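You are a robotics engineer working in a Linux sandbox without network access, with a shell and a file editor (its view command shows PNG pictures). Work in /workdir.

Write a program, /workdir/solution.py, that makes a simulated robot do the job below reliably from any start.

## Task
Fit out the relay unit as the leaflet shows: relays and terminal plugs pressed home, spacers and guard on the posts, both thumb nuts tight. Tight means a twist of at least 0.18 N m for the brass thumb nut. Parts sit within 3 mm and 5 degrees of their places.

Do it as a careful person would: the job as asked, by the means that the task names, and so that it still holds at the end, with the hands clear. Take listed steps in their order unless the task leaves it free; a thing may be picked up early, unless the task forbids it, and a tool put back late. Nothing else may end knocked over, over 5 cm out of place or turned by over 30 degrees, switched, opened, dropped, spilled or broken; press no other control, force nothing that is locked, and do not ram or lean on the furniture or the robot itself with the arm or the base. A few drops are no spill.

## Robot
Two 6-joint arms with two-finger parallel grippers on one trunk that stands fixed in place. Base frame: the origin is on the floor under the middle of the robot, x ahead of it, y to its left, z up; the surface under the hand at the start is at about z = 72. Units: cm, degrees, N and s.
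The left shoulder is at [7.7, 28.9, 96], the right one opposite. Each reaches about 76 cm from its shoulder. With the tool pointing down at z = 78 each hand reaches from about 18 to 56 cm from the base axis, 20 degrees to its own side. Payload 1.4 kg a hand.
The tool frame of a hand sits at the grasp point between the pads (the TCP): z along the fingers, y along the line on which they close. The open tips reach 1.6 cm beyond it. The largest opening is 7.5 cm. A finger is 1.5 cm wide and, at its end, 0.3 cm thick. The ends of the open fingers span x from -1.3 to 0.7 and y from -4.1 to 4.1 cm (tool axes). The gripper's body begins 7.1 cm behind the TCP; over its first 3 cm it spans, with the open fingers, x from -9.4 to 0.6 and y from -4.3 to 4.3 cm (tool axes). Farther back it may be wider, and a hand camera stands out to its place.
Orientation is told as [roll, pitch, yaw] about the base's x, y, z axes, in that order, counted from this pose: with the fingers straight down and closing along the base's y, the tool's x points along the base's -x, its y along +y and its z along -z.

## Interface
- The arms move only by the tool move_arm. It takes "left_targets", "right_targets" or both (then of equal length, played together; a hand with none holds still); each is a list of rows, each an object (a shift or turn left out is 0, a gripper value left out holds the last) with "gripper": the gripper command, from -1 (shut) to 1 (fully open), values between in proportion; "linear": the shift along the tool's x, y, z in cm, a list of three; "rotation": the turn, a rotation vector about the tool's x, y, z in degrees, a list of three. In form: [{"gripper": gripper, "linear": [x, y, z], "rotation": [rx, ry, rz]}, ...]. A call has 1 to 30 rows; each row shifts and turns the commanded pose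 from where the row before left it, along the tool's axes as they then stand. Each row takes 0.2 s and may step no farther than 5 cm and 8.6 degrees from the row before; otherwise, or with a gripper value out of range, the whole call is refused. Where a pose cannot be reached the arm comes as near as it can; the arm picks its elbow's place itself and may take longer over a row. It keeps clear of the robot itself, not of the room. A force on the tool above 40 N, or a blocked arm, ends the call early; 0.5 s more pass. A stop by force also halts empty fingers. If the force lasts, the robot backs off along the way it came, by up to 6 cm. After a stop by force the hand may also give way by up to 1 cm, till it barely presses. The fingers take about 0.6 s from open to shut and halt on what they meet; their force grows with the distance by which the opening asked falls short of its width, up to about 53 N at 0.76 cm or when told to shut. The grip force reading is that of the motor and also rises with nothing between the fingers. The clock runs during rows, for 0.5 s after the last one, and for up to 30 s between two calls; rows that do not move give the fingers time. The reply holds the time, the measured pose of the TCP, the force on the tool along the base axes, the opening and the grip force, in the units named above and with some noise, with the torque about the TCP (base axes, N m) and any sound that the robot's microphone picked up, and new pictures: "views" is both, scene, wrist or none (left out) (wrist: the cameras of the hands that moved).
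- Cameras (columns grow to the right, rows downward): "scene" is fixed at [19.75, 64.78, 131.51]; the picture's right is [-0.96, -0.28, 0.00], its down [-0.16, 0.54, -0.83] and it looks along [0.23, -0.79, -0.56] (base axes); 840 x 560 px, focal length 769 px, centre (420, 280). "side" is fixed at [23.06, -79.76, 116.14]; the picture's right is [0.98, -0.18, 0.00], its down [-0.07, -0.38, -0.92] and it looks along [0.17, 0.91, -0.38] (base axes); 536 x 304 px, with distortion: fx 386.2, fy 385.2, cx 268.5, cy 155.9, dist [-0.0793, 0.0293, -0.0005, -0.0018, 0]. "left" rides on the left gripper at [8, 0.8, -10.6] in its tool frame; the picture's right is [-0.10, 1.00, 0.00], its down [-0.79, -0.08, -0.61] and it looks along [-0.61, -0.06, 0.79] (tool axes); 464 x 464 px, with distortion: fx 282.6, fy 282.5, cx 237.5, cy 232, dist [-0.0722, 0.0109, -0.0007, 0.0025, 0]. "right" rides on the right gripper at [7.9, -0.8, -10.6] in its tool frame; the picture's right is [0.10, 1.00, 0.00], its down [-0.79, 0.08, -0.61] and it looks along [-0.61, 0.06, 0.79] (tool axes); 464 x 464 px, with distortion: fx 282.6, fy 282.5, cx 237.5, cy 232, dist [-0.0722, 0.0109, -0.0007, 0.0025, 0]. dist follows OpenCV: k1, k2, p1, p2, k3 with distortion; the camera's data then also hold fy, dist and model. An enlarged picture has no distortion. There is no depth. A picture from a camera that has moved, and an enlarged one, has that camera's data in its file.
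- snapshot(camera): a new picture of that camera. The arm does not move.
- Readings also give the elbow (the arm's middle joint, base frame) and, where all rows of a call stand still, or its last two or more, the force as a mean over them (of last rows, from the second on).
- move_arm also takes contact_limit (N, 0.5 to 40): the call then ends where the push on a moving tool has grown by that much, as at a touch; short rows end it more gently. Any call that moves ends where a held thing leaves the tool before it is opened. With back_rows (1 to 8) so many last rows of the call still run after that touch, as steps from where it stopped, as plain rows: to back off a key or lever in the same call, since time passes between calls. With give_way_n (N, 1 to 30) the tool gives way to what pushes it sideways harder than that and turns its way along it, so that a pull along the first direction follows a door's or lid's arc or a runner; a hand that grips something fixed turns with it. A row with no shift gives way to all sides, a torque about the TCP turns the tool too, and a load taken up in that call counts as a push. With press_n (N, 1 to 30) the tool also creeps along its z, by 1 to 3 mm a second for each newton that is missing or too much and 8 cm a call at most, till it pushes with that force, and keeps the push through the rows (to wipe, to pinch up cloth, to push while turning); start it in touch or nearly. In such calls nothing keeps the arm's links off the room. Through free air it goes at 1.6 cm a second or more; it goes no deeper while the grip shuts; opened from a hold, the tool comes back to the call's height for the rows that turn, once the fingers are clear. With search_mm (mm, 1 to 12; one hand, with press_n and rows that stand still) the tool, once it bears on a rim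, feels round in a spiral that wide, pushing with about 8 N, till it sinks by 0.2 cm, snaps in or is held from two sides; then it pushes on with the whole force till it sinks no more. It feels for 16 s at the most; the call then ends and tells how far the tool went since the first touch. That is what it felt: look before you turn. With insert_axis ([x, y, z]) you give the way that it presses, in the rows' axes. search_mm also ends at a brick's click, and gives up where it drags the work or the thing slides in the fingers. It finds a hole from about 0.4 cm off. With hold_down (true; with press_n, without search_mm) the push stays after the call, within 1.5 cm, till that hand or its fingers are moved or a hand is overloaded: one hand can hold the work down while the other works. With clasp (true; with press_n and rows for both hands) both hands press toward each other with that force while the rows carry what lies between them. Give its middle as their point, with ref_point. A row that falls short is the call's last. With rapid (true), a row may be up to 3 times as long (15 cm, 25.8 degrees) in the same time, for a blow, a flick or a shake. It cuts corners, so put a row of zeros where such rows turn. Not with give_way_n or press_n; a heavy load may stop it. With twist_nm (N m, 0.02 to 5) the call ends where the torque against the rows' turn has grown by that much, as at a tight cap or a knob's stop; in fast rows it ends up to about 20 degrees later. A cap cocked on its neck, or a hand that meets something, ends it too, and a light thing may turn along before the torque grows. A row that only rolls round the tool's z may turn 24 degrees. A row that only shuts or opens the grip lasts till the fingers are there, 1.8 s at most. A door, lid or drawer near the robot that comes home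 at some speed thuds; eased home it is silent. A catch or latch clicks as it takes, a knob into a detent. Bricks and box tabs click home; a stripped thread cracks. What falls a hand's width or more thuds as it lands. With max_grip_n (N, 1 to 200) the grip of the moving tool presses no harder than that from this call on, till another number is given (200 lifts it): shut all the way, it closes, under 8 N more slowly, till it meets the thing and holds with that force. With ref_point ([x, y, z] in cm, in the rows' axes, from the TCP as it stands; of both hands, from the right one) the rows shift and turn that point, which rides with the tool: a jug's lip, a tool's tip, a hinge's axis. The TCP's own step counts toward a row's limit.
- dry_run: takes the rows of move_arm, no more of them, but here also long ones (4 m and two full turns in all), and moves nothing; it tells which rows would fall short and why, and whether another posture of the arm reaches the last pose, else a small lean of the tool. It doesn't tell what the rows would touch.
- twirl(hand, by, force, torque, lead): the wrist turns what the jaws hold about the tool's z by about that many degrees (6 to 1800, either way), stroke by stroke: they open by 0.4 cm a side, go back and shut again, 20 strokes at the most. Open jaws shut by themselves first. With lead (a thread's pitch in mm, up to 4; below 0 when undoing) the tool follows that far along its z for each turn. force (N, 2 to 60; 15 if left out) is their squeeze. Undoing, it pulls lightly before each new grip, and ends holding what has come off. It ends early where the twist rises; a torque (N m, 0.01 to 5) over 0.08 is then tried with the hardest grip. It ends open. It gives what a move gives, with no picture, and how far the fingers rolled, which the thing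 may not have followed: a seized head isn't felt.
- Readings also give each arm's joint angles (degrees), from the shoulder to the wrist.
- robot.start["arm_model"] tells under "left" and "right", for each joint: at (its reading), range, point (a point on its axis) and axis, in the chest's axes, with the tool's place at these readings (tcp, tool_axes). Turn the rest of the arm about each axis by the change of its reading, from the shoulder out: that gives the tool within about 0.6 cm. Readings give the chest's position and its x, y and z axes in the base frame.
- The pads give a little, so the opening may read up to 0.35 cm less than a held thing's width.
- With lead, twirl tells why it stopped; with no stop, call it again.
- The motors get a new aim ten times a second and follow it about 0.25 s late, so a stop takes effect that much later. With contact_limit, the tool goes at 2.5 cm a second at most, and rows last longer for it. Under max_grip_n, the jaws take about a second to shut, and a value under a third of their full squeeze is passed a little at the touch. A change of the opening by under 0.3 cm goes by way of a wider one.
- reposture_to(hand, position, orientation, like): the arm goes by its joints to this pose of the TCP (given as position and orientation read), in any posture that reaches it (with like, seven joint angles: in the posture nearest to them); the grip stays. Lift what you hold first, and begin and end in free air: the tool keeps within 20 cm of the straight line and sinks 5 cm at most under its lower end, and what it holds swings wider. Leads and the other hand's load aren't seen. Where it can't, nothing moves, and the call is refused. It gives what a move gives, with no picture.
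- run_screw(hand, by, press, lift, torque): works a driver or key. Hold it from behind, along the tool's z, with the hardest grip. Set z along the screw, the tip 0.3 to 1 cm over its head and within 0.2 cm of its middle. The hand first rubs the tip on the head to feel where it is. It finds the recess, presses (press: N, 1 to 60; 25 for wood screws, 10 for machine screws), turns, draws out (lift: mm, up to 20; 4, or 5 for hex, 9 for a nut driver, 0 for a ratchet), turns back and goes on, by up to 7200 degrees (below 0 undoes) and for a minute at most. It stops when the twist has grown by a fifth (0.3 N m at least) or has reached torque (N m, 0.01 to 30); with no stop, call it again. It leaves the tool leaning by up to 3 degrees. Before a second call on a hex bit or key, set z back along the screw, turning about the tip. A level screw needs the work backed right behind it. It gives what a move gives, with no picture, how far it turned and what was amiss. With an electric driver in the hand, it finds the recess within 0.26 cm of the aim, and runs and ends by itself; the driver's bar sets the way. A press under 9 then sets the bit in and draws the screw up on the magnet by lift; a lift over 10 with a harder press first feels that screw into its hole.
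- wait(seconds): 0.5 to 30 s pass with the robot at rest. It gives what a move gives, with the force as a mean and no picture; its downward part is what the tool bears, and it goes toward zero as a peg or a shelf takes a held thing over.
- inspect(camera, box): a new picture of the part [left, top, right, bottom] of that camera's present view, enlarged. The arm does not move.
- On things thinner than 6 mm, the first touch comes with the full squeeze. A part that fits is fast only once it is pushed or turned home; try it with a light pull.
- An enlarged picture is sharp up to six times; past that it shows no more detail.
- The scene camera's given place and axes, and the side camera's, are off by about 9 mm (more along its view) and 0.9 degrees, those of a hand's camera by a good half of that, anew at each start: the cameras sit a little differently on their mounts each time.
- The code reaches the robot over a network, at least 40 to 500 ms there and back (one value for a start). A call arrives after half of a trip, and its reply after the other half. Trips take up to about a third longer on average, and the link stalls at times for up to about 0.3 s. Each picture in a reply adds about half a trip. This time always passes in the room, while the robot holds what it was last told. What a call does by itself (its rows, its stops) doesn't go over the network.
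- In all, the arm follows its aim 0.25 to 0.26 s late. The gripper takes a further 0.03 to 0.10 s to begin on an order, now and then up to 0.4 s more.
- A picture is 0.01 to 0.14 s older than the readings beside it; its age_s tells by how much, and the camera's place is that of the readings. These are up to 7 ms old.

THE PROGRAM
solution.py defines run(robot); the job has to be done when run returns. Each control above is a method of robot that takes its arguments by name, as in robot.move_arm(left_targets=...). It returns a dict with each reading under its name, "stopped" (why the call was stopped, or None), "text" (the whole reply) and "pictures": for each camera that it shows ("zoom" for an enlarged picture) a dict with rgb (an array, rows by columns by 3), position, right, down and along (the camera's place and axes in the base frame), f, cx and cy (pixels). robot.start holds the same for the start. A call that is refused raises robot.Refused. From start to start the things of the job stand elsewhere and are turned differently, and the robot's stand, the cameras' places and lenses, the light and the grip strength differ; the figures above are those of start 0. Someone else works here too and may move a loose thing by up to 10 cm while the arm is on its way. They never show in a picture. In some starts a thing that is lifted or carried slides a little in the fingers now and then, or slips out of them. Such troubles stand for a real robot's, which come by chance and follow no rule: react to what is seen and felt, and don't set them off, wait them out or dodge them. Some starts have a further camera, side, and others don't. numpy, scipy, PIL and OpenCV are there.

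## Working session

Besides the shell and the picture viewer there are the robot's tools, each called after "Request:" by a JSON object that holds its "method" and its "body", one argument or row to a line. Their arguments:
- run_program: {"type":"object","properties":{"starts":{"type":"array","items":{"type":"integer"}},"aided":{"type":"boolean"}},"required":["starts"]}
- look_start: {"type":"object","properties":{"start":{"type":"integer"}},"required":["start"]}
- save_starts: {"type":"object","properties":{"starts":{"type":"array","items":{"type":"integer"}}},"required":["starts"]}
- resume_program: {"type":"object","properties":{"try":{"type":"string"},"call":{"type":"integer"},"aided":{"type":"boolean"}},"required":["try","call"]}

Start 0 reads:
clock: 0.0
left_position: [30.9, 11.75, 97.31]
left_orientation: [0.3, 1.1, -0.4]
left_ft_force: [-0.4, 0.8, -0.3]
left_torque: [0.0, 0.02, 0.02]
left_gripper_width: 7.5
left_finger_force: 0.0
left_joint angles: [31.8, 17.1, 0.0, 86.6, 77.4, 89.7, 31.4]
left_elbow: [14.29, 24.79, 121.2]
right_position: [35.17, -17.88, 94.66]
right_orientation: [0.3, 0.1, 0.0]
right_ft_force: [0.1, -0.1, -0.4]
right_torque: [0.0, 0.0, 0.0]
right_gripper_width: 7.5
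right_finger_force: 0.0
right_joint angles: [19.7, 19.0, 0.0, 90.0, 71.0, 89.7, 19.7]
right_elbow: [16.0, -26.4, 121.0]
chest position: [-0.02, 0.0, 96.0]
chest axes: [[1.0, -0.0004, 0.0], [0.0004, 1.0, 0.0], [0.0, 0.0, 1.0]]
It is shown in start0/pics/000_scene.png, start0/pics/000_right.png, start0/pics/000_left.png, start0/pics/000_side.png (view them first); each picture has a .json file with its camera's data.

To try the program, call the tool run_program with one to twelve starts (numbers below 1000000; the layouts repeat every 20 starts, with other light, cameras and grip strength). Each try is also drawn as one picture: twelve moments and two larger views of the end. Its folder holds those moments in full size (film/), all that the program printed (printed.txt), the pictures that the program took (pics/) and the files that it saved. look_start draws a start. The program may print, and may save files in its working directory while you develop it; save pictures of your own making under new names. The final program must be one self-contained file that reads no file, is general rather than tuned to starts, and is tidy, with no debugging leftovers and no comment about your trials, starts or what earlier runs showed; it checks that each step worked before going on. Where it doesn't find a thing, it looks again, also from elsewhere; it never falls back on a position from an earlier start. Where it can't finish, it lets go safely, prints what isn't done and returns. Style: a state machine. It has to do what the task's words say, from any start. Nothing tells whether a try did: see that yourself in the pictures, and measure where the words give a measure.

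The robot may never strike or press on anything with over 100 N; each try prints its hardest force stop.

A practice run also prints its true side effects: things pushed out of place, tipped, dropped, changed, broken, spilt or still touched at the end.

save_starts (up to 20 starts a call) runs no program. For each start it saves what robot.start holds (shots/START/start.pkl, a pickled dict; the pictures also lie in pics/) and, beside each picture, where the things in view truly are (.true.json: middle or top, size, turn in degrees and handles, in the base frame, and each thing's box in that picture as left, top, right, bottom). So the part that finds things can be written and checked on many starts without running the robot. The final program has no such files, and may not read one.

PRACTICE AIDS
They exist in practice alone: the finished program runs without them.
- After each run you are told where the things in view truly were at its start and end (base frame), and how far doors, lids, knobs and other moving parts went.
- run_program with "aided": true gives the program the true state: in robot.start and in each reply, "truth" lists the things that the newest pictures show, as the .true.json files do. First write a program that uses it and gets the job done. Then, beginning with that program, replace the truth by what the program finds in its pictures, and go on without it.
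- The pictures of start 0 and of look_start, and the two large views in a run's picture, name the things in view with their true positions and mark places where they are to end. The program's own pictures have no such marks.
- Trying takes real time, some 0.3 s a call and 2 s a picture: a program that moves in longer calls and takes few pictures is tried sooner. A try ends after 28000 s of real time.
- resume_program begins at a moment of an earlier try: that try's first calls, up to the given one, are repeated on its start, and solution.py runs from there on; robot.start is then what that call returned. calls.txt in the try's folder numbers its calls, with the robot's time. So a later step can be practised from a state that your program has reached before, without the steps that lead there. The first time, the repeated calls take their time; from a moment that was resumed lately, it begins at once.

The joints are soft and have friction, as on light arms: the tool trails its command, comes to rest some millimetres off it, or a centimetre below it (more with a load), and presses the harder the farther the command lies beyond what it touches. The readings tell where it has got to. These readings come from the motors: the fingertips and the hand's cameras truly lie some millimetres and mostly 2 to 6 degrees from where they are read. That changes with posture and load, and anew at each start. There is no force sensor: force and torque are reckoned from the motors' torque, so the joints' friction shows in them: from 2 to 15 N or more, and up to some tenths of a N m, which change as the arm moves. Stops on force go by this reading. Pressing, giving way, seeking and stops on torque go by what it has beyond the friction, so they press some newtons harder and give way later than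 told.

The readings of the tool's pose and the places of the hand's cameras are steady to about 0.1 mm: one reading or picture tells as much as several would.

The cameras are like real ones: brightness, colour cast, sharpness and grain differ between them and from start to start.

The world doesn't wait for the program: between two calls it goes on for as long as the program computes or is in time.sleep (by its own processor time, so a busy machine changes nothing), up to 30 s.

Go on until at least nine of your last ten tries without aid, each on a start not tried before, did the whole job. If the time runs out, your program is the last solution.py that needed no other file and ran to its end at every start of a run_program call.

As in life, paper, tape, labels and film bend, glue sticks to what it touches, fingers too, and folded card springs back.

```bash
cd /workdir; ls -laR . | head -50; nproc; free -g; python3 -V; pip list 2>/dev/null
```

```text
.:
total 16
drwxr-xr-x  4 agent agent 4096 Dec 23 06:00 .
drwxr-xr-x 22 root  root  4096 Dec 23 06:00 ..
drwxr-xr-x  2 agent agent 4096 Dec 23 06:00 pics
drwxr-xr-x  3 agent agent 4096 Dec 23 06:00 start0

./pics:
total 8
drwxr-xr-x 2 agent agent 4096 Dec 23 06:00 .
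drwxr-xr-x 4 agent agent 4096 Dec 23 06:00 ..

./start0:
total 12
drwxr-xr-x 3 agent agent 4096 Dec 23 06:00 .
drwxr-xr-x 4 agent agent 4096 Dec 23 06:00 ..
drwxr-xr-x 2 agent agent 4096 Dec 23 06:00 pics

./start0/pics:
total 1512
drwxr-xr-x 2 agent agent   4096 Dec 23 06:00 .
drwxr-xr-x 3 agent agent   4096 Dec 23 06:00 ..
-rw-r--r-- 1 agent agent    274 Jan  1  1970 000_left.json
-rw-r--r-- 1 agent agent 295395 Jan  1  1970 000_left.png
-rw-r--r-- 1 agent agent    274 Jan  1  1970 000_right.json
-rw-r--r-- 1 agent agent 306792 Jan  1  1970 000_right.png
-rw-r--r-- 1 agent agent    196 Jan  1  1970 000_scene.json
-rw-r--r-- 1 agent agent 687889 Jan  1  1970 000_scene.png
-rw-r--r-- 1 agent agent    275 Jan  1  1970 000_side.json
-rw-r--r-- 1 agent agent 227463 Jan  1  1970 000_side.png
2
               total        used        free      shared  buff/cache   available
Mem:               3           0           3           0           0           3
Swap:              0           0           0
Python 3.13.15
```

View /workdir/start0/pics/000_scene.png

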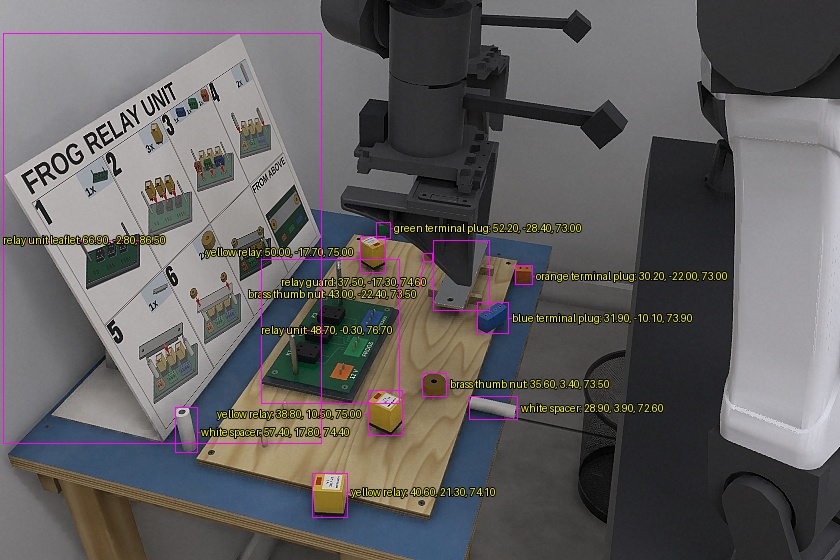

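View /workdir/start0/pics/000_right.png

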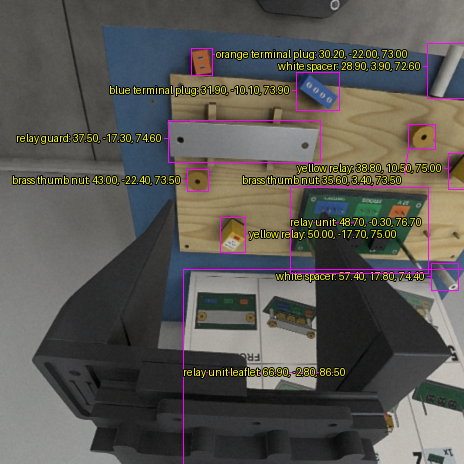

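View /workdir/start0/pics/000_left.png

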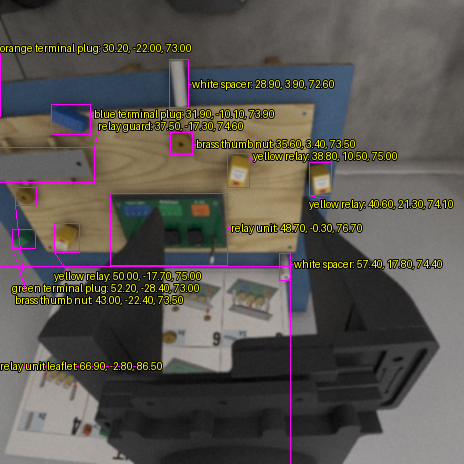

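View /workdir/start0/pics/000_side.png

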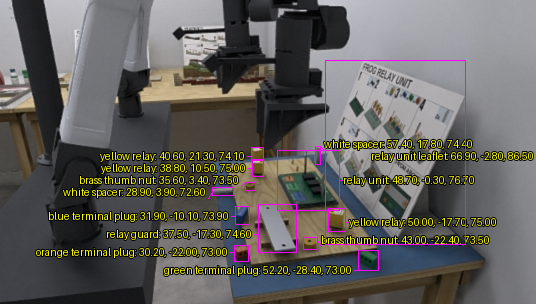

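Request:
{"method": "save_starts", "body": {
  "starts": [0,1,2,3,4,5,6,7,8,9,10,11,12,13,14,15,16,17,18,19]
}}

```text
shots/0: start.pkl, pics/000_scene.true.json, pics/000_right.true.json, pics/000_left.true.json, pics/000_side.true.json
shots/1: start.pkl, pics/000_scene.true.json, pics/000_right.true.json, pics/000_left.true.json, pics/000_side.true.json
shots/2: start.pkl, pics/000_scene.true.json, pics/000_right.true.json, pics/000_left.true.json, pics/000_side.true.json
shots/3: start.pkl, pics/000_scene.true.json, pics/000_right.true.json, pics/000_left.true.json, pics/000_side.true.json
shots/4: start.pkl, pics/000_scene.true.json, pics/000_right.true.json, pics/000_left.true.json, pics/000_side.true.json
shots/5: start.pkl, pics/000_scene.true.json, pics/000_right.true.json, pics/000_left.true.json, pics/000_side.true.json
shots/6: start.pkl, pics/000_scene.true.json, pics/000_right.true.json, pics/000_left.true.json, pics/000_side.true.json
shots/7: start.pkl, pics/000_scene.true.json, pics/000_right.true.json, pics/000_left.true.json, pics/000_side.true.json
shots/8: start.pkl, pics/000_scene.true.json, pics/000_right.true.json, pics/000_left.true.json, pics/000_side.true.json
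shots/9: start.pkl, pics/000_scene.true.json, pics/000_right.true.json, pics/000_left.true.json, pics/000_side.true.json
shots/10: start.pkl, pics/000_scene.true.json, pics/000_right.true.json, pics/000_left.true.json, pics/000_side.true.json
shots/11: start.pkl, pics/000_scene.true.json, pics/000_right.true.json, pics/000_left.true.json, pics/000_side.true.json
shots/12: start.pkl, pics/000_scene.true.json, pics/000_right.true.json, pics/000_left.true.json, pics/000_side.true.json
shots/13: start.pkl, pics/000_scene.true.json, pics/000_right.true.json, pics/000_left.true.json, pics/000_side.true.json
shots/14: start.pkl, pics/000_scene.true.json, pics/000_right.true.json, pics/000_left.true.json, pics/000_side.true.json
shots/15: start.pkl, pics/000_scene.true.json, pics/000_right.true.json, pics/000_left.true.json, pics/000_side.true.json
shots/16: start.pkl, pics/000_scene.true.json, pics/000_right.true.json, pics/000_left.true.json, pics/000_side.true.json
shots/17: start.pkl, pics/000_scene.true.json, pics/000_right.true.json, pics/000_left.true.json, pics/000_side.true.json
shots/18: start.pkl, pics/000_scene.true.json, pics/000_right.true.json, pics/000_left.true.json, pics/000_side.true.json
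shots/19: start.pkl, pics/000_scene.true.json, pics/000_right.true.json, pics/000_left.true.json, pics/000_side.true.json
```

```bash
cd /workdir; cat start0/pics/*.json; python3 -c "
import numpy, scipy, cv2, PIL; print(numpy.__version__, scipy.__version__, cv2.__version__, PIL.__version__)"; python3 -c "import torch"; python3 -c "import matplotlib"; python3 -c "import sklearn"; which gcc g++ cc; lscpu | head -30
```

```text
{"position": [23.19, 12.5, 108.18], "right": [0.1038, 0.9946, 0.0035], "down": [0.7985, -0.0854, 0.5959], "along": [0.593, -0.0591, -0.8031], "f": 282.6, "cx": 237.5, "cy": 232.0, "fy": 282.5, "dist": [-0.0722, 0.0109, -0.0007, 0.0025, 0], "model": "radial", "age_s": 0.045}{"position": [27.3, -18.79, 105.33], "right": [-0.0984, 0.9951, 0.006], "down": [0.7884, 0.0743, 0.6106], "along": [0.6072, 0.0649, -0.7919], "f": 282.6, "cx": 237.5, "cy": 232.0, "fy": 282.5, "dist": [-0.0722, 0.0109, -0.0007, 0.0025, 0], "model": "radial", "age_s": 0.047}{"position": [19.75, 64.78, 131.51], "right": [-0.9587, -0.2845, 0.0], "down": [-0.1603, 0.5401, -0.8262], "along": [0.235, -0.7921, -0.5633], "f": 769.3, "cx": 420.0, "cy": 280.0, "age_s": 0.031}{"position": [23.06, -79.76, 116.14], "right": [0.9832, -0.1827, 0.0], "down": [-0.07, -0.3764, -0.9238], "along": [0.1688, 0.9082, -0.3829], "f": 386.2, "cx": 268.5, "cy": 155.9, "fy": 385.2, "dist": [-0.0793, 0.0293, -0.0005, -0.0018, 0], "model": "radial", "age_s": 0.024}2.3.5 1.16.1 4.12.0 12.3.0Traceback (most recent call last):
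  File "<string>", line 1, in <module>
    import torch
ModuleNotFoundError: No module named 'torch'
Traceback (most recent call last):
  File "<string>", line 1, in <module>
    import matplotlib
ModuleNotFoundError: No module named 'matplotlib'
Traceback (most recent call last):
  File "<string>", line 1, in <module>
    import sklearn
ModuleNotFoundError: No module named 'sklearn'
which: no gcc in (/usr/local/sbin:/usr/local/bin:/usr/sbin:/usr/bin:/sbin:/bin)
which: no g++ in (/usr/local/sbin:/usr/local/bin:/usr/sbin:/usr/bin:/sbin:/bin)
which: no cc in (/usr/local/sbin:/usr/local/bin:/usr/sbin:/usr/bin:/sbin:/bin)
bash: lscpu: command not found
```

```bash
cd /workdir; mkdir -p dev view; cat > dev/mont.py <<'E'
import sys,cv2,numpy as np
def mont(files,out,cols,scale=1.0,labels=None):
    ims=[cv2.imread(f) if isinstance(f,str) else f for f in files]
    ims=[cv2.resize(i,None,fx=scale,fy=scale,interpolation=cv2.INTER_AREA if scale<1 else cv2.INTER_CUBIC) for i in ims]
    h=max(i.shape[0] for i in ims);w=max(i.shape[1] for i in ims)
    rows=(len(ims)+cols-1)//cols
    M=np.zeros((rows*h,cols*w,3),np.uint8)
    for k,i in enumerate(ims):
        i=i.copy()
        if labels: cv2.putText(i,str(labels[k]),(4,16),0,0.5,(0,0,255),2)
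        M[k//cols*h:k//cols*h+i.shape[0],k%cols*w:k%cols*w+i.shape[1]]=i
    cv2.imwrite(out,M)
if __name__=='__main__':
    mont(sys.argv[4:],sys.argv[1],int(sys.argv[2]),float(sys.argv[3]),[f.split('/')[-1][:-4] for f in sys.argv[4:]])
E
python3 - <<'E'
import sys; sys.path.insert(0,'dev')
from mont import mont
mont([f'shots/{i}/pics/000_scene.png' for i in range(0,9)],'view/a.png',3,0.75,list(range(9)))
mont([f'shots/{i}/pics/000_scene.png' for i in range(9,20)],'view/b.png',3,0.7,list(range(9,20)))
import json,pickle
for i in range(20):
    T={}
    for c in ['scene','left','right','side']:
        try:
            for t in json.load(open(f'shots/{i}/pics/000_{c}.true.json'))['things']: T[(t['name'],tuple(t['centre']))]=t
        except FileNotFoundError: print('no',c)
    d=pickle.load(open(f'shots/{i}/start.pkl','rb'))
    print('==',i,d['left_position'],d['right_position'],d['pictures']['scene']['position'],d['chest position'])
    print('; '.join(f"{t['name'].replace('terminal ','').replace('yellow ','').replace('brass thumb ','').replace('white ','')} {t['centre'][0]},{t['centre'][1]},{t['centre'][2]} y{t['yaw']:.0f}"+(f" T{t['tilt']}" if t['tilt'] else '')+(f" {t['size']}" if i<3 else '') for k,t in sorted(T.items())))
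E
```

```text
== 0 [30.9, 11.75, 97.31] [35.17, -17.88, 94.66] [ 19.75  64.78 131.51] [-0.02, 0.0, 96.0]
blue plug 31.9,-10.1,73.9 y63 [3.8, 1.5, 2.0]; nut 35.6,3.4,73.5 y-18 [2.6, 2.6, 1.3]; nut 43.0,-22.4,73.5 y68 [2.6, 2.6, 1.3]; green plug 52.2,-28.4,73.0 y-61 [2.9, 1.5, 2.0]; orange plug 30.2,-22.0,73.0 y13 [2.1, 1.5, 2.0]; relay guard 37.5,-17.3,74.6 y-89 [16.0, 3.8, 1.1]; relay unit 48.7,-0.3,76.7 y-90 [17.0, 10.6, 7.7]; relay unit leaflet 66.9,-2.8,86.5 y-90 [42.0, 13.6, 29.0]; spacer 28.9,3.9,72.6 y88 T90 [1.4, 1.4, 4.9]; spacer 57.4,17.8,74.4 y-32 [1.4, 1.4, 4.9]; relay 38.8,10.5,75.0 y74 [2.1, 2.7, 4.2]; relay 40.6,21.3,74.1 y103 [2.1, 2.7, 4.2]; relay 50.0,-17.7,75.0 y-121 [2.1, 2.7, 4.2]
== 1 [26.44, 6.63, 97.94] [37.37, -24.14, 94.6] [ 55.26  41.48 157.19] [-0.0, 0.0, 95.99]
blue plug 43.0,13.4,73.9 y-89 [3.8, 1.5, 2.0]; nut 46.6,-26.6,72.6 y-1 [2.6, 2.6, 1.3]; nut 58.4,-28.1,72.6 y-1 [2.6, 2.6, 1.3]; green plug 51.5,13.2,73.9 y-141 [2.9, 1.5, 2.0]; orange plug 29.7,-1.3,72.7 y104 T90 [2.1, 1.5, 2.0]; relay guard 37.1,-7.4,73.7 y-88 T2 [16.0, 3.8, 1.1]; relay unit 48.7,-0.3,76.7 y-90 [17.0, 10.6, 7.7]; relay unit leaflet 66.9,-2.8,86.5 y-90 [42.0, 13.6, 29.0]; spacer 29.1,-7.8,74.4 y57 [1.4, 1.4, 4.9]; spacer 31.0,20.9,74.4 y-119 [1.4, 1.4, 4.9]; relay 32.6,10.0,75.0 y-121 [2.1, 2.7, 4.2]; relay 47.8,-14.7,75.0 y-131 [2.1, 2.7, 4.2]; relay 57.6,1.9,73.0 y160 T90 [2.1, 2.7, 4.2]
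== 2 [31.94, 9.44, 94.7] [36.29, -15.62, 94.62] [  6.56 -72.99 139.39] [0.01, -0.01, 95.99]
blue plug 25.2,-19.1,73.0 y-94 [3.8, 1.5, 2.0]; nut 27.5,-0.6,73.5 y-134 [2.6, 2.6, 1.3]; nut 59.2,-30.6,72.6 y12 [2.6, 2.6, 1.3]; green plug 33.2,12.0,73.9 y16 [2.9, 1.5, 2.0]; orange plug 46.3,7.6,73.9 y108 [2.1, 1.5, 2.0]; relay guard 32.8,-16.1,74.3 y-92 T8 [16.0, 3.8, 1.1]; relay unit 43.7,-5.3,76.7 y-90 [17.0, 10.6, 7.7]; relay unit leaflet 62.0,-4.6,86.5 y-89 [42.0, 13.6, 29.0]; spacer 34.9,5.1,75.3 y121 [1.4, 1.4, 4.9]; spacer 38.0,11.5,75.3 y-117 [1.4, 1.4, 4.9]; relay 27.3,9.1,75.0 y95 [2.1, 2.7, 4.2]; relay 33.9,0.6,75.0 y132 [2.1, 2.7, 4.2]; relay 41.9,7.5,75.0 y68 [2.1, 2.7, 4.2]
== 3 [30.3, 39.42, 99.09] [28.87, -26.83, 103.11] [ 14.61 -69.45 133.53] [0.03, -0.01, 96.01]
blue plug 27.1,-27.5,73.9 y139; nut 31.9,-7.5,73.5 y143; nut 39.4,-32.3,72.6 y170; green plug 24.3,-15.1,73.0 y-14; orange plug 25.0,3.1,72.7 y-108 T90; relay guard 32.5,-22.3,74.6 y-89; relay unit 43.7,-5.3,76.7 y-90; relay unit leaflet 61.4,-12.4,86.5 y-91; spacer 25.5,9.0,74.4 y-120; spacer 42.8,10.6,75.3 y-60; relay 41.2,-21.4,75.0 y-98; relay 48.1,-20.9,75.0 y46; relay 55.1,10.6,73.3 y-75 T90
== 4 [30.31, 14.05, 99.54] [32.55, -52.6, 94.74] [ 48.16 -68.82 162.69] [-0.01, -0.0, 96.0]
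blue plug 44.5,-15.7,73.9 y167; nut 30.5,9.0,72.8 y44 T18; nut 51.9,-12.9,73.5 y-159; green plug 47.9,-21.4,73.6 y-73 T28; orange plug 46.6,19.3,73.9 y-49; relay guard 37.5,-12.3,74.6 y-89; relay unit 48.7,4.7,76.7 y-90; relay unit leaflet 67.1,0.3,86.5 y-91; spacer 38.8,5.3,75.3 y-152; spacer 59.8,25.5,74.4 y66; relay 36.7,9.5,75.0 y10; relay 37.4,14.6,75.0 y23; relay 37.7,21.5,75.0 y-105
== 5 [35.51, 24.58, 94.53] [31.41, -11.06, 94.66] [ 58.7   98.45 151.79] [0.01, -0.01, 96.0]
blue plug 37.8,16.7,73.9 y51; nut 45.6,19.2,73.5 y-157; nut 49.0,-11.1,73.5 y-85; green plug 56.6,-11.7,73.6 y17 T26; orange plug 33.8,9.4,73.9 y-179; relay guard 38.1,-8.8,74.6 y-86; relay unit 48.7,4.7,76.7 y-90; relay unit leaflet 66.9,2.2,86.5 y-90; spacer 37.7,9.6,75.3 y-137; spacer 51.7,25.8,74.4 y-150; relay 46.0,26.9,74.1 y-44; relay 51.5,21.3,75.0 y72; relay 57.4,15.1,74.1 y-10
== 6 [34.29, 50.6, 94.63] [38.2, -20.62, 94.58] [ 65.94  56.55 161.63] [-0.0, 0.01, 96.01]
blue plug 53.6,-23.8,73.9 y-52; nut 36.7,-10.3,73.5 y132; nut 37.9,-1.8,73.5 y-166; green plug 40.3,6.5,73.9 y-17; orange plug 45.8,17.6,73.0 y-35 T90; relay guard 43.0,-19.2,74.6 y-96; relay unit 53.7,-5.3,76.7 y-90; relay unit leaflet 72.5,-10.4,86.5 y-90; spacer 45.6,5.2,75.3 y-131; spacer 55.4,10.0,75.3 y168; relay 45.2,9.8,75.0 y115; relay 55.6,-29.4,75.0 y-103; relay 63.3,10.1,73.3 y92 T90
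== 7 [32.15, 8.79, 94.74] [32.24, -22.79, 98.0] [  6.43 -67.04 132.35] [0.01, 0.01, 96.0]
blue plug 42.5,8.1,73.9 y-174; nut 37.9,-33.4,72.6 y-78; nut 52.3,-7.4,72.6 y0; green plug 24.3,-4.1,72.7 y117 T90; orange plug 33.3,-6.0,73.9 y136; relay guard 32.5,-19.0,74.6 y-103; relay unit 43.7,-5.3,76.7 y-90; relay unit leaflet 61.9,-7.8,86.5 y-90; spacer 43.4,-19.0,75.3 y-143; spacer 51.7,-19.9,74.4 y-43; relay 34.9,5.3,75.0 y174; relay 38.2,18.1,73.3 y23 T90; relay 47.5,13.4,75.0 y108
== 8 [27.88, 43.96, 101.27] [33.13, -21.33, 94.66] [ 39.27  65.11 154.92] [-0.01, -0.01, 96.01]
blue plug 34.1,-12.6,72.7 y86 T90; nut 38.2,13.8,73.5 y-67; nut 61.4,-16.6,72.8 y44 T19; green plug 53.7,-26.2,73.6 y141 T26; orange plug 42.6,1.1,73.9 y-84; relay guard 42.5,-17.3,74.6 y-89; relay unit 53.7,-0.3,76.7 y-90; relay unit leaflet 72.6,-3.0,86.5 y-90; spacer 45.7,21.0,74.4 y-17; spacer 48.2,-15.1,75.3 y-171; relay 41.3,-4.5,75.0 y-40; relay 45.2,7.2,75.0 y6; relay 55.1,14.1,75.0 y41
== 9 [26.85, 46.01, 101.18] [31.22, -11.59, 96.84] [ -6.87  72.64 136.15] [0.02, -0.0, 96.01]
blue plug 43.8,20.3,73.9 y-64; nut 28.8,4.2,72.6 y-63; nut 49.5,-23.4,72.6 y-168; green plug 52.5,26.6,72.7 y-177 T90; orange plug 44.5,-8.6,73.9 y-94; relay guard 36.8,-12.3,74.6 y-87; relay unit 48.7,4.7,76.7 y-90; relay unit leaflet 66.6,2.5,86.5 y-91; spacer 30.2,-4.5,74.4 y-147; spacer 35.0,0.0,75.3 y37; relay 34.9,16.1,75.0 y-67; relay 47.9,26.3,74.1 y177; relay 57.8,20.8,73.3 y117 T90
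== 10 [27.83, 18.48, 101.31] [26.64, -6.43, 97.85] [ 49.5  -47.02 147.74] [0.01, 0.0, 96.02]
blue plug 24.0,-5.2,72.7 y-55 T90; nut 25.0,11.8,72.6 y58; nut 38.7,19.3,73.5 y72; green plug 51.4,16.2,73.6 y-153 T24; orange plug 44.4,-14.5,73.9 y-62; relay guard 32.5,-12.3,74.6 y-93; relay unit 43.7,4.7,76.7 y-90; relay unit leaflet 61.8,-0.1,86.5 y-91; spacer 30.3,7.9,75.3 y58; spacer 35.1,14.3,75.3 y163; relay 27.5,23.5,75.0 y114; relay 34.8,7.5,75.0 y112; relay 42.0,26.8,73.0 y-24 T90
== 11 [29.24, 16.29, 100.11] [31.63, -10.9, 98.87] [ 54.63  80.89 177.54] [0.01, -0.0, 96.01]
blue plug 25.3,16.5,73.5 y125 T20; nut 32.9,10.9,73.5 y-131; nut 51.3,-8.7,73.0 y30 T44; green plug 26.8,-19.8,73.9 y137; orange plug 43.0,-10.9,73.9 y175; relay guard 32.5,-12.3,74.6 y-89; relay unit 43.7,4.7,76.7 y-90; relay unit leaflet 61.9,2.2,86.5 y-90; spacer 39.0,-15.8,75.3 y55; spacer 58.3,26.3,74.4 y13; relay 23.8,0.5,74.1 y177; relay 34.5,1.1,75.0 y51; relay 39.0,18.3,75.0 y45
== 12 [31.73, 10.13, 98.23] [35.78, -23.26, 97.74] [ 53.88  52.59 138.98] [0.02, 0.01, 95.98]
blue plug 54.2,-17.2,73.9 y-157; nut 30.3,5.0,72.8 y60 T17; nut 46.3,-28.1,72.6 y-150; green plug 51.2,-22.0,73.9 y114; orange plug 29.5,-12.9,73.0 y19; relay guard 40.0,-14.9,74.2 y-90 T15; relay unit 48.7,-0.3,76.7 y-90; relay unit leaflet 67.5,-5.9,86.5 y-91; spacer 30.6,17.9,74.4 y-117; spacer 37.5,5.7,75.3 y132; relay 48.2,15.1,75.0 y-66; relay 48.8,-13.9,75.0 y155; relay 54.5,15.0,75.0 y97
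== 13 [35.65, 48.11, 94.64] [32.09, -23.02, 98.64] [ 47.22  59.02 163.08] [-0.0, 0.01, 95.99]
blue plug 50.3,-23.4,73.9 y74; nut 26.6,-11.8,73.5 y66; nut 45.8,-18.9,73.5 y-162; green plug 27.6,15.8,73.9 y-60; orange plug 23.8,4.7,73.0 y170; relay guard 34.2,-14.3,74.6 y-87 T6; relay unit 43.7,-0.3,76.7 y-90; relay unit leaflet 61.7,-5.4,86.5 y-92; spacer 34.5,0.5,75.3 y146; spacer 57.3,19.5,74.4 y-104; relay 36.5,13.3,75.0 y-177; relay 42.0,21.9,74.1 y-107; relay 46.2,-12.7,75.0 y28
== 14 [32.12, 8.98, 94.69] [33.95, -28.21, 94.7] [ 63.7   44.59 137.74] [-0.02, -0.01, 96.0]
blue plug 42.0,-15.0,73.9 y-117; nut 35.2,-20.3,72.6 y112; nut 56.3,-30.8,73.5 y162; green plug 53.4,-38.6,73.0 y-96; orange plug 34.8,1.5,73.0 y-66; relay guard 41.9,-27.1,74.6 y-93; relay unit 53.7,-10.3,76.7 y-90; relay unit leaflet 70.8,-14.5,86.5 y-87; spacer 43.7,5.3,75.3 y140; spacer 52.3,5.2,75.3 y54; relay 35.6,12.0,74.1 y-155; relay 42.8,-2.7,75.0 y-121; relay 44.0,12.4,74.1 y-168
== 15 [27.25, 2.8, 94.75] [37.2, -29.79, 94.63] [ -1.29 -76.83 130.19] [-0.0, 0.01, 96.0]
blue plug 31.3,4.5,73.9 y144; nut 39.4,-27.2,73.5 y93; nut 42.9,-36.3,72.8 y-91 T18; green plug 38.6,4.5,73.9 y85; orange plug 43.3,-23.3,73.9 y-84; relay guard 32.4,-24.3,74.6 y-85 T6; relay unit 43.7,-10.3,76.7 y-90; relay unit leaflet 58.7,-17.9,86.5 y-88; spacer 25.6,1.0,74.4 y29; spacer 37.4,-23.1,75.3 y-65; relay 24.0,-15.0,73.0 y174 T90; relay 31.5,-10.7,75.0 y-81; relay 33.0,-2.8,75.0 y-58
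== 16 [26.66, 6.43, 99.08] [32.89, -21.8, 94.69] [ 34.69  60.36 130.91] [-0.01, -0.01, 96.0]
blue plug 50.5,15.5,73.7 y-64 T20; nut 30.6,-20.9,73.0 y-16 T44; nut 51.3,-34.4,72.6 y-48; green plug 30.4,-3.5,73.5 y-147 T22; orange plug 55.2,-15.9,73.9 y-3; relay guard 37.5,-22.3,74.6 y-89; relay unit 48.7,-5.3,76.7 y-90; relay unit leaflet 65.6,-9.2,86.5 y-89; spacer 28.7,5.8,74.4 y13; spacer 31.5,2.0,75.3 y-141; relay 36.1,5.6,75.0 y4; relay 38.6,-7.5,75.0 y7; relay 53.0,7.1,75.0 y-47
== 17 [27.01, 4.32, 99.67] [33.57, -20.65, 94.64] [ 55.34  30.71 148.13] [-0.0, -0.01, 95.99]
blue plug 38.8,8.6,73.9 y-80; nut 25.6,-14.6,72.8 y-76 T20; nut 46.2,-26.8,73.5 y-79; green plug 33.5,1.9,73.9 y-130; orange plug 31.9,-8.8,73.9 y159; relay guard 32.5,-27.3,74.6 y-89; relay unit 43.7,-10.3,76.7 y-90; relay unit leaflet 58.5,-8.9,86.5 y-92; spacer 30.8,11.4,74.4 y124; spacer 31.9,6.4,75.3 y-29; relay 24.3,4.0,74.1 y0; relay 24.4,9.6,74.1 y98; relay 42.9,2.4,75.0 y-162
== 18 [26.84, 4.85, 94.81] [31.44, -23.83, 98.04] [ 14.49  71.33 129.74] [-0.0, -0.02, 95.99]
blue plug 43.0,-22.3,73.0 y34; nut 25.3,6.6,73.2 y83 T90; nut 36.4,-24.6,72.6 y-163; green plug 32.3,8.5,73.9 y-178; orange plug 43.4,-7.9,73.9 y-88; relay guard 33.6,-11.7,74.6 y-90; relay unit 43.7,4.7,76.7 y-90; relay unit leaflet 61.8,0.9,86.5 y-92; spacer 23.6,-1.5,74.4 y-141; spacer 43.1,20.5,75.3 y-154; relay 24.4,23.0,73.4 y-12 T99; relay 38.0,22.0,75.0 y-16; relay 52.7,20.2,73.3 y85 T90
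== 19 [31.18, 11.62, 99.08] [31.5, -10.92, 96.94] [ 49.19  60.79 135.98] [0.01, 0.01, 95.99]
blue plug 34.1,-2.2,73.9 y14; nut 39.9,-25.1,73.5 y137; nut 43.4,-18.7,73.5 y-5; green plug 45.8,-26.2,73.6 y-102 T25; orange plug 43.7,13.5,73.9 y-153; relay guard 32.3,-13.9,74.6 y-91; relay unit 43.7,-0.3,76.7 y-90; relay unit leaflet 60.8,0.3,86.5 y-90; spacer 36.2,15.4,75.3 y-13; spacer 51.4,10.2,74.4 y104; relay 30.6,22.7,73.3 y-6 T90; relay 33.9,10.2,75.0 y63; relay 50.0,21.5,74.1 y-9
```

View /workdir/view/a.png

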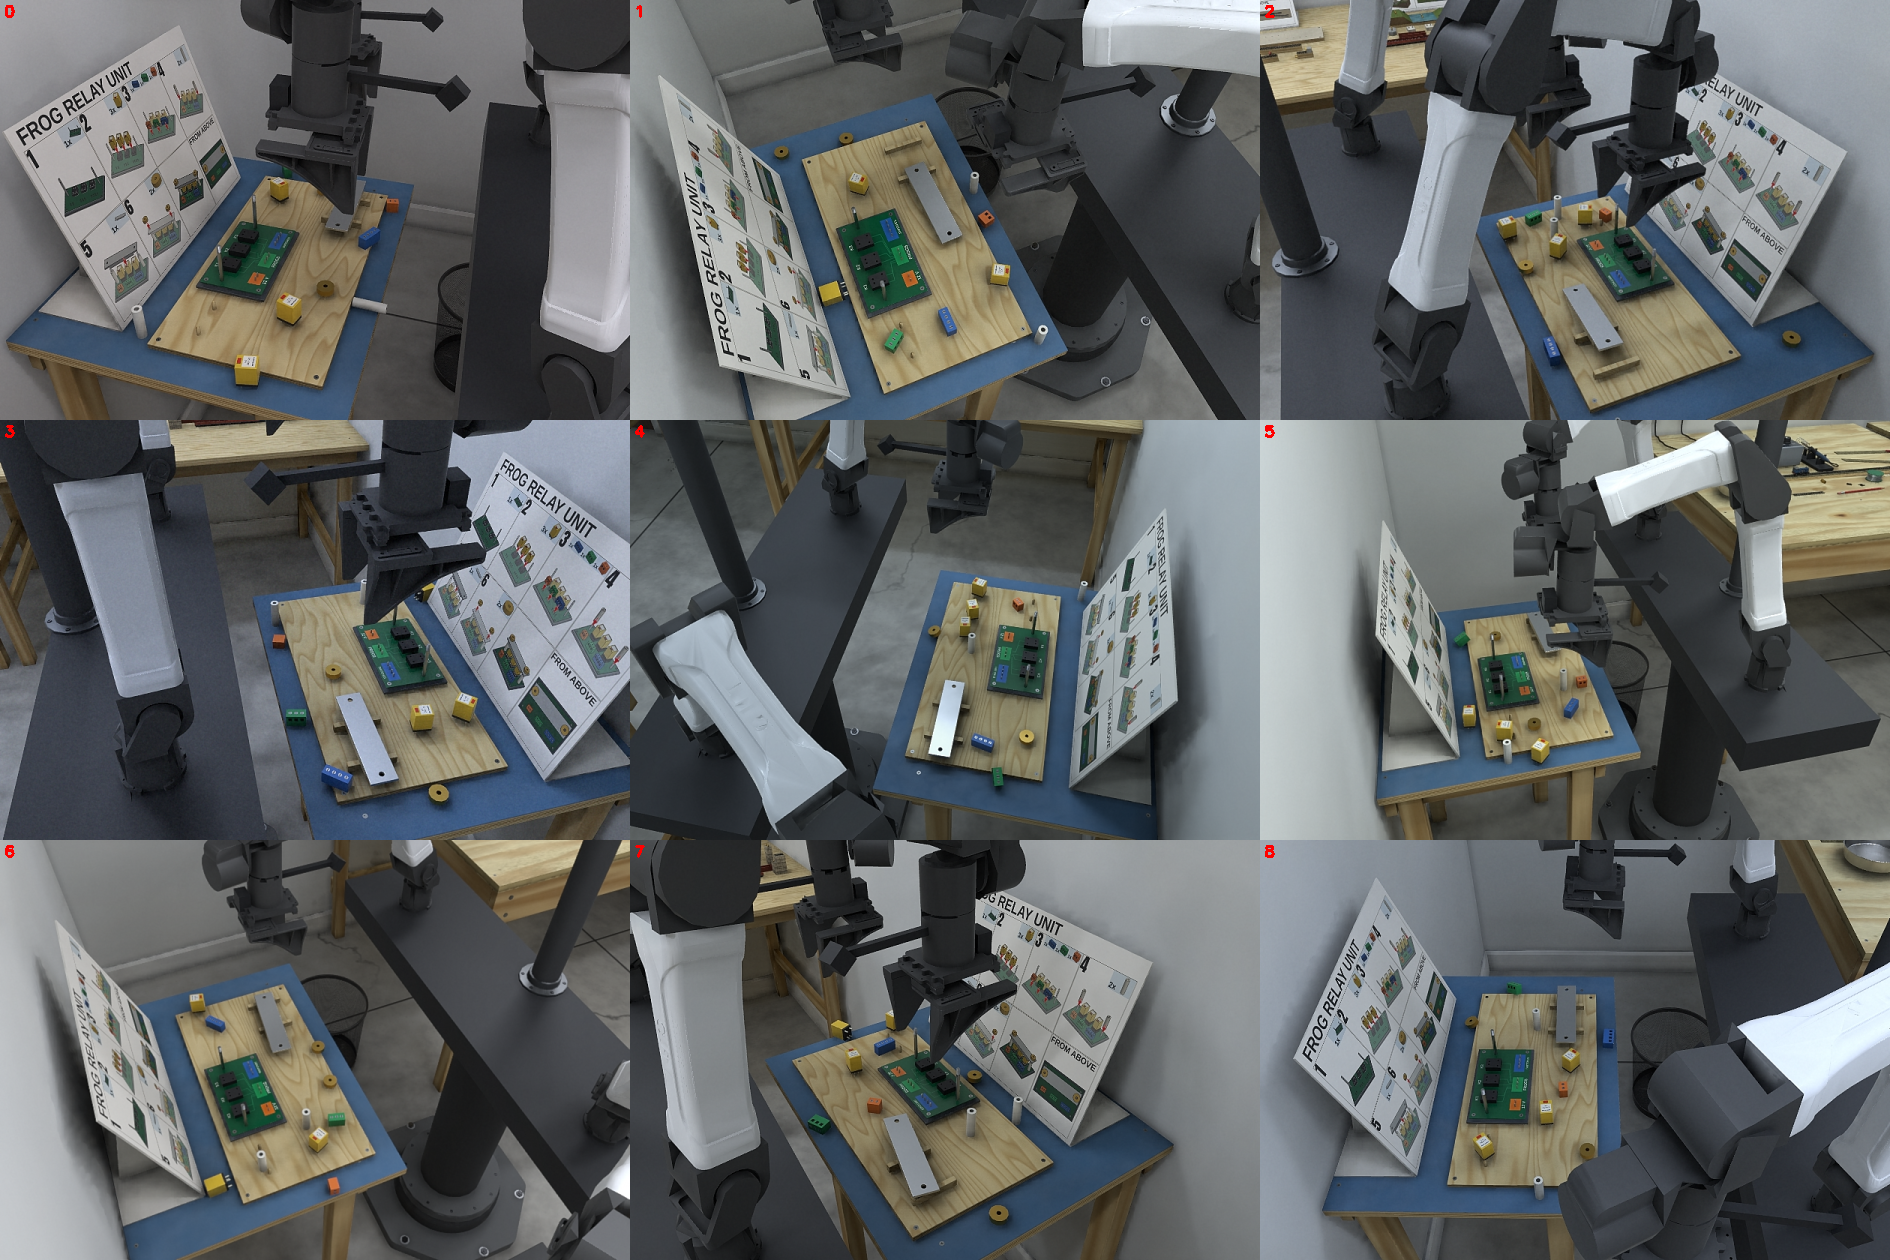

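View /workdir/view/b.png

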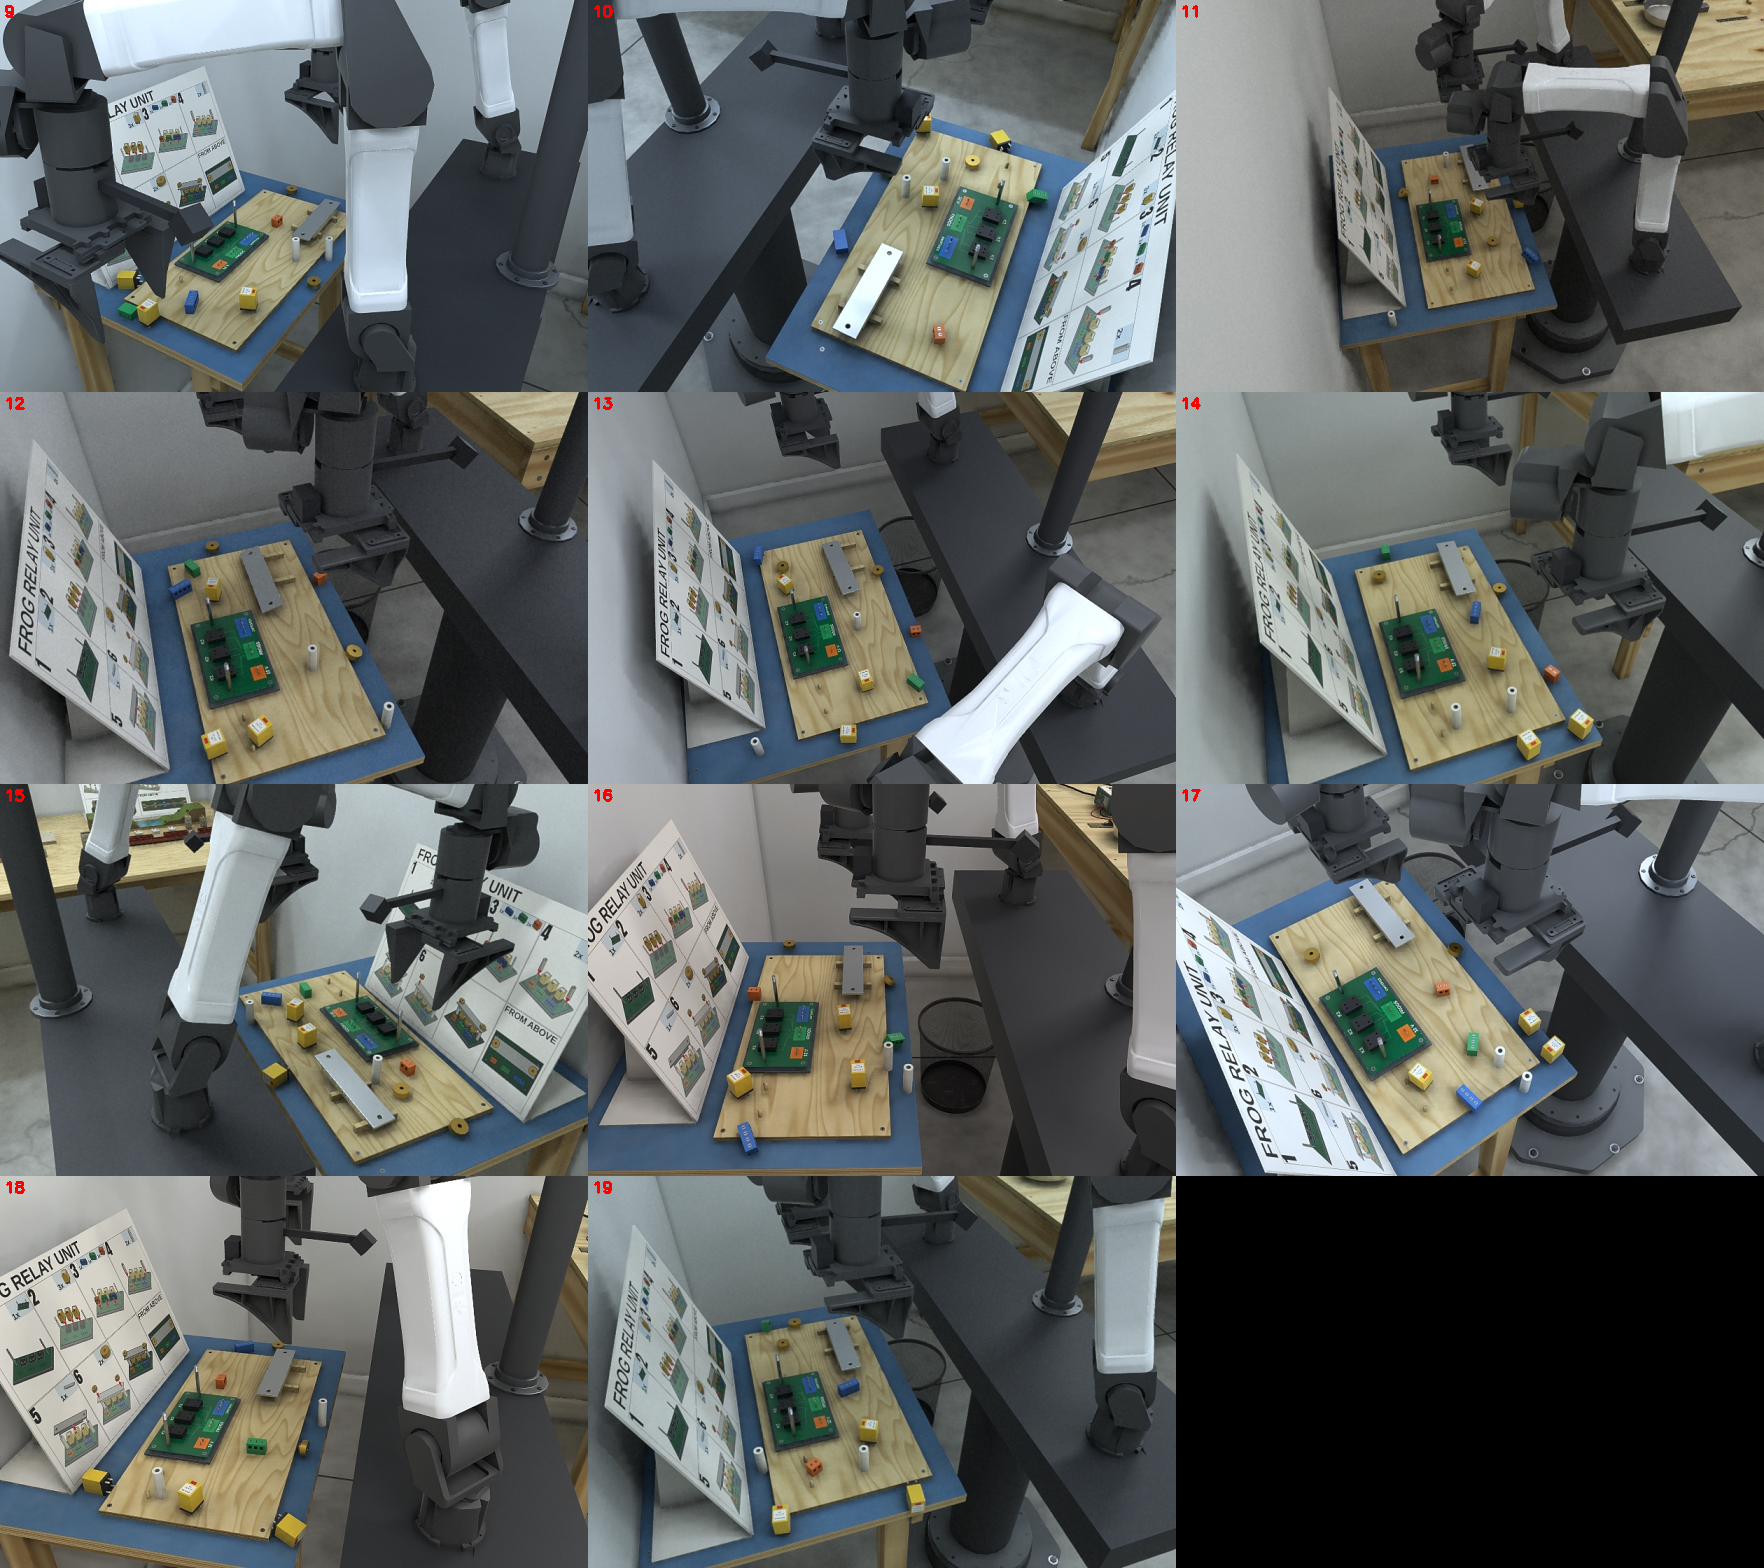

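```bash
cd /workdir; cat > solution.py <<'E'
import numpy as np, cv2, time, os
def run(robot):
    print(os.getcwd(), os.listdir('.'), os.cpu_count())
    print([a for a in dir(robot) if not a.startswith('_')])
    t=time.time()
    for cam,box in [('scene',[0,30,330,450]),('scene',[20,150,160,300]),('scene',[100,110,240,250]),('scene',[170,50,310,200]),('scene',[90,270,230,410]),('scene',[170,220,310,360]),('scene',[210,150,330,290]),('scene',[255,250,405,405]),('scene',[340,360,460,450]),('right',[285,180,435,280]),('right',[160,30,350,200]),('right',[185,270,345,350]),('left',[150,130,340,210])]:
        r=robot.inspect(camera=cam,box=box)
        p=r['pictures']['zoom']
        print(cam,box,p['rgb'].shape,{k:v for k,v in p.items() if k!='rgb'},time.time()-t)
    print(r.keys()); print(r['text'])
    r=robot.move_arm(right_targets=[{'linear':[0,0,0]}])
    print(r.keys());print(r['text'])
    print(r.get('truth'))
    r=robot.dry_run(right_targets=[{'linear':[-20,0,0]},{'linear':[-20,0,0]}])
    print(r.keys());print(r['text'])
E
```

```text
(no output)
```

Request:
{"method": "run_program", "body": {
  "starts": [0],
  "aided": true
}}

```text
start 0: the program ran to its end; ended at 5 s after 15 calls; force stops 0; side effects: none; picture: runs/002_start0/film.png
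truly, at the start (base frame, cm): white spacer middle [57.4, 17.8, 74.4], turned -32.0 degrees; white spacer middle [28.9, 3.9, 72.6], turned 88.0 degrees; relay guard middle [37.5, -17.3, 74.6], turned -89.0 degrees; yellow relay middle [38.8, 10.5, 75.0], turned 74.0 degrees; yellow relay middle [40.6, 21.3, 74.1], turned 103.0 degrees; yellow relay middle [50.0, -17.7, 75.0], turned -121.0 degrees; orange terminal plug middle [30.2, -22.0, 73.0], turned 13.0 degrees; green terminal plug middle [52.2, -28.4, 73.0], turned -61.0 degrees; blue terminal plug middle [31.9, -10.1, 73.9], turned 63.0 degrees; brass thumb nut middle [35.6, 3.4, 73.5], turned -18.0 degrees; brass thumb nut middle [43.0, -22.4, 73.5], turned 68.0 degrees; relay unit middle [48.7, -0.3, 76.7], turned -90.0 degrees; relay unit leaflet middle [66.9, -2.8, 86.5], turned -90.0 degrees
truly, at the end (base frame, cm): white spacer middle [57.4, 17.8, 74.4], turned -32.0 degrees; white spacer middle [28.9, 3.9, 72.6], turned 88.0 degrees; relay guard middle [37.5, -17.3, 74.6], turned -89.0 degrees; yellow relay middle [38.8, 10.5, 75.0], turned 74.0 degrees; yellow relay middle [40.6, 21.3, 74.1], turned 103.0 degrees; yellow relay middle [50.0, -17.7, 75.0], turned -121.0 degrees; orange terminal plug middle [30.2, -22.0, 73.0], turned 13.0 degrees; green terminal plug middle [52.2, -28.4, 73.0], turned -61.0 degrees; blue terminal plug middle [31.9, -10.1, 73.9], turned 63.0 degrees; brass thumb nut middle [35.6, 3.4, 73.5], turned -18.0 degrees; brass thumb nut middle [43.0, -22.4, 73.5], turned 68.0 degrees; relay unit middle [48.7, -0.3, 76.7], turned -90.0 degrees; relay unit leaflet middle [66.9, -2.8, 86.5], turned -90.0 degrees
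7.88, 94.66]
right_orientation: [0.3, 0.1, 0.0]
right_ft_force: [-0.1, -0.4, 0.4]
right_mean force: [0.14, -0.14, 0.49]
right_torque: [-0.01, 0.01, -0.03]
right_gripper_width: 7.5
right_finger_force: 0.1
right_joint angles: [19.7, 19.0, 0.0, 90.0, 71.0, 89.7, 19.7]
right_elbow: [16.0, -26.4, 121.0]
right joints allow a turn about the tool's z of: [100.0, -140.0]
chest position: [-0.02, 0.0, 96.0]
chest axes: [[1.0, 0.0, 0.0], [0.0, 1.0, 0.0], [0.0, 0.0, 1.0]]
[{'name': 'white spacer', 'centre': [57.4, 17.8, 74.4], 'size': [1.4, 1.4, 4.9], 'yaw': -32.0, 'tilt': 0, 'foot_top_z': [72.0, 76.9]}, {'name': 'white spacer', 'centre': [28.9, 3.9, 72.6], 'size': [1.4, 1.4, 4.9], 'yaw': 88.0, 'tilt': 90, 'foot_top_z': [71.7, 73.6]}, {'name': 'relay guard', 'centre': [37.5, -17.3, 74.6], 'size': [16.0, 3.8, 1.1], 'yaw': -89.0, 'tilt': 0, 'foot_top_z': [74.1, 75.2]}, {'name': 'yellow relay', 'centre': [38.8, 10.5, 75.0], 'size': [2.1, 2.7, 4.2], 'yaw': 74.0, 'tilt': 0, 'foot_top_z': [72.9, 77.1]}, {'name': 'yellow relay', 'centre': [40.6, 21.3, 74.1], 'size': [2.1, 2.7, 4.2], 'yaw': 103.0, 'tilt': 0, 'foot_top_z': [72.0, 76.2]}, {'name': 'yellow relay', 'centre': [50.0, -17.7, 75.0], 'size': [2.1, 2.7, 4.2], 'yaw': -121.0, 'tilt': 0, 'foot_top_z': [72.9, 77.1]}, {'name': 'orange terminal plug', 'centre': [30.2, -22.0, 73.0], 'size': [2.1, 1.5, 2.0], 'yaw': 13.0, 'tilt': 0, 'foot_top_z': [72.0, 74.0]}, {'name': 'green terminal plug', 'centre': [52.2, -28.4, 73.0], 'size': [2.9, 1.5, 2.0], 'yaw': -61.0, 'tilt': 0, 'foot_top_z': [72.0, 74.0]}, {'name': 'blue terminal plug', 'centre': [31.9, -10.1, 73.9], 'size': [3.8, 1.5, 2.0], 'yaw': 63.0, 'tilt': 0, 'foot_top_z': [72.9, 74.9]}, {'name': 'brass thumb nut', 'centre': [35.6, 3.4, 73.5], 'size': [2.6, 2.6, 1.3], 'yaw': -18.0, 'tilt': 0,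 'foot_top_z': [72.9, 74.2]}, {'name': 'brass thumb nut', 'centre': [43.0, -22.4, 73.5], 'size': [2.6, 2.6, 1.3], 'yaw': 68.0, 'tilt': 0, 'foot_top_z': [72.9, 74.2]}, {'name': 'relay unit', 'centre': [48.7, -0.3, 76.7], 'size': [17.0, 10.6, 7.7], 'yaw': -90.0, 'tilt': 0, 'foot_top_z': [72.9, 80.6]}, {'name': 'relay unit leaflet', 'centre': [66.9, -2.8, 86.5], 'size': [42.0, 13.6, 29.0], 'yaw': -90.0, 'tilt': 0, 'foot_top_z': [72.0, 101.0]}]
dict_keys(['stopped', 'text', 'right hand would fall short', 'truth', 'pictures'])
right hand would fall short: row 1, 2 (row 1: joint 4 at its end (1 is at the shoulder); short by 8.5 cm and 0.0 degrees; no clear posture reaches the last pose from here)
```

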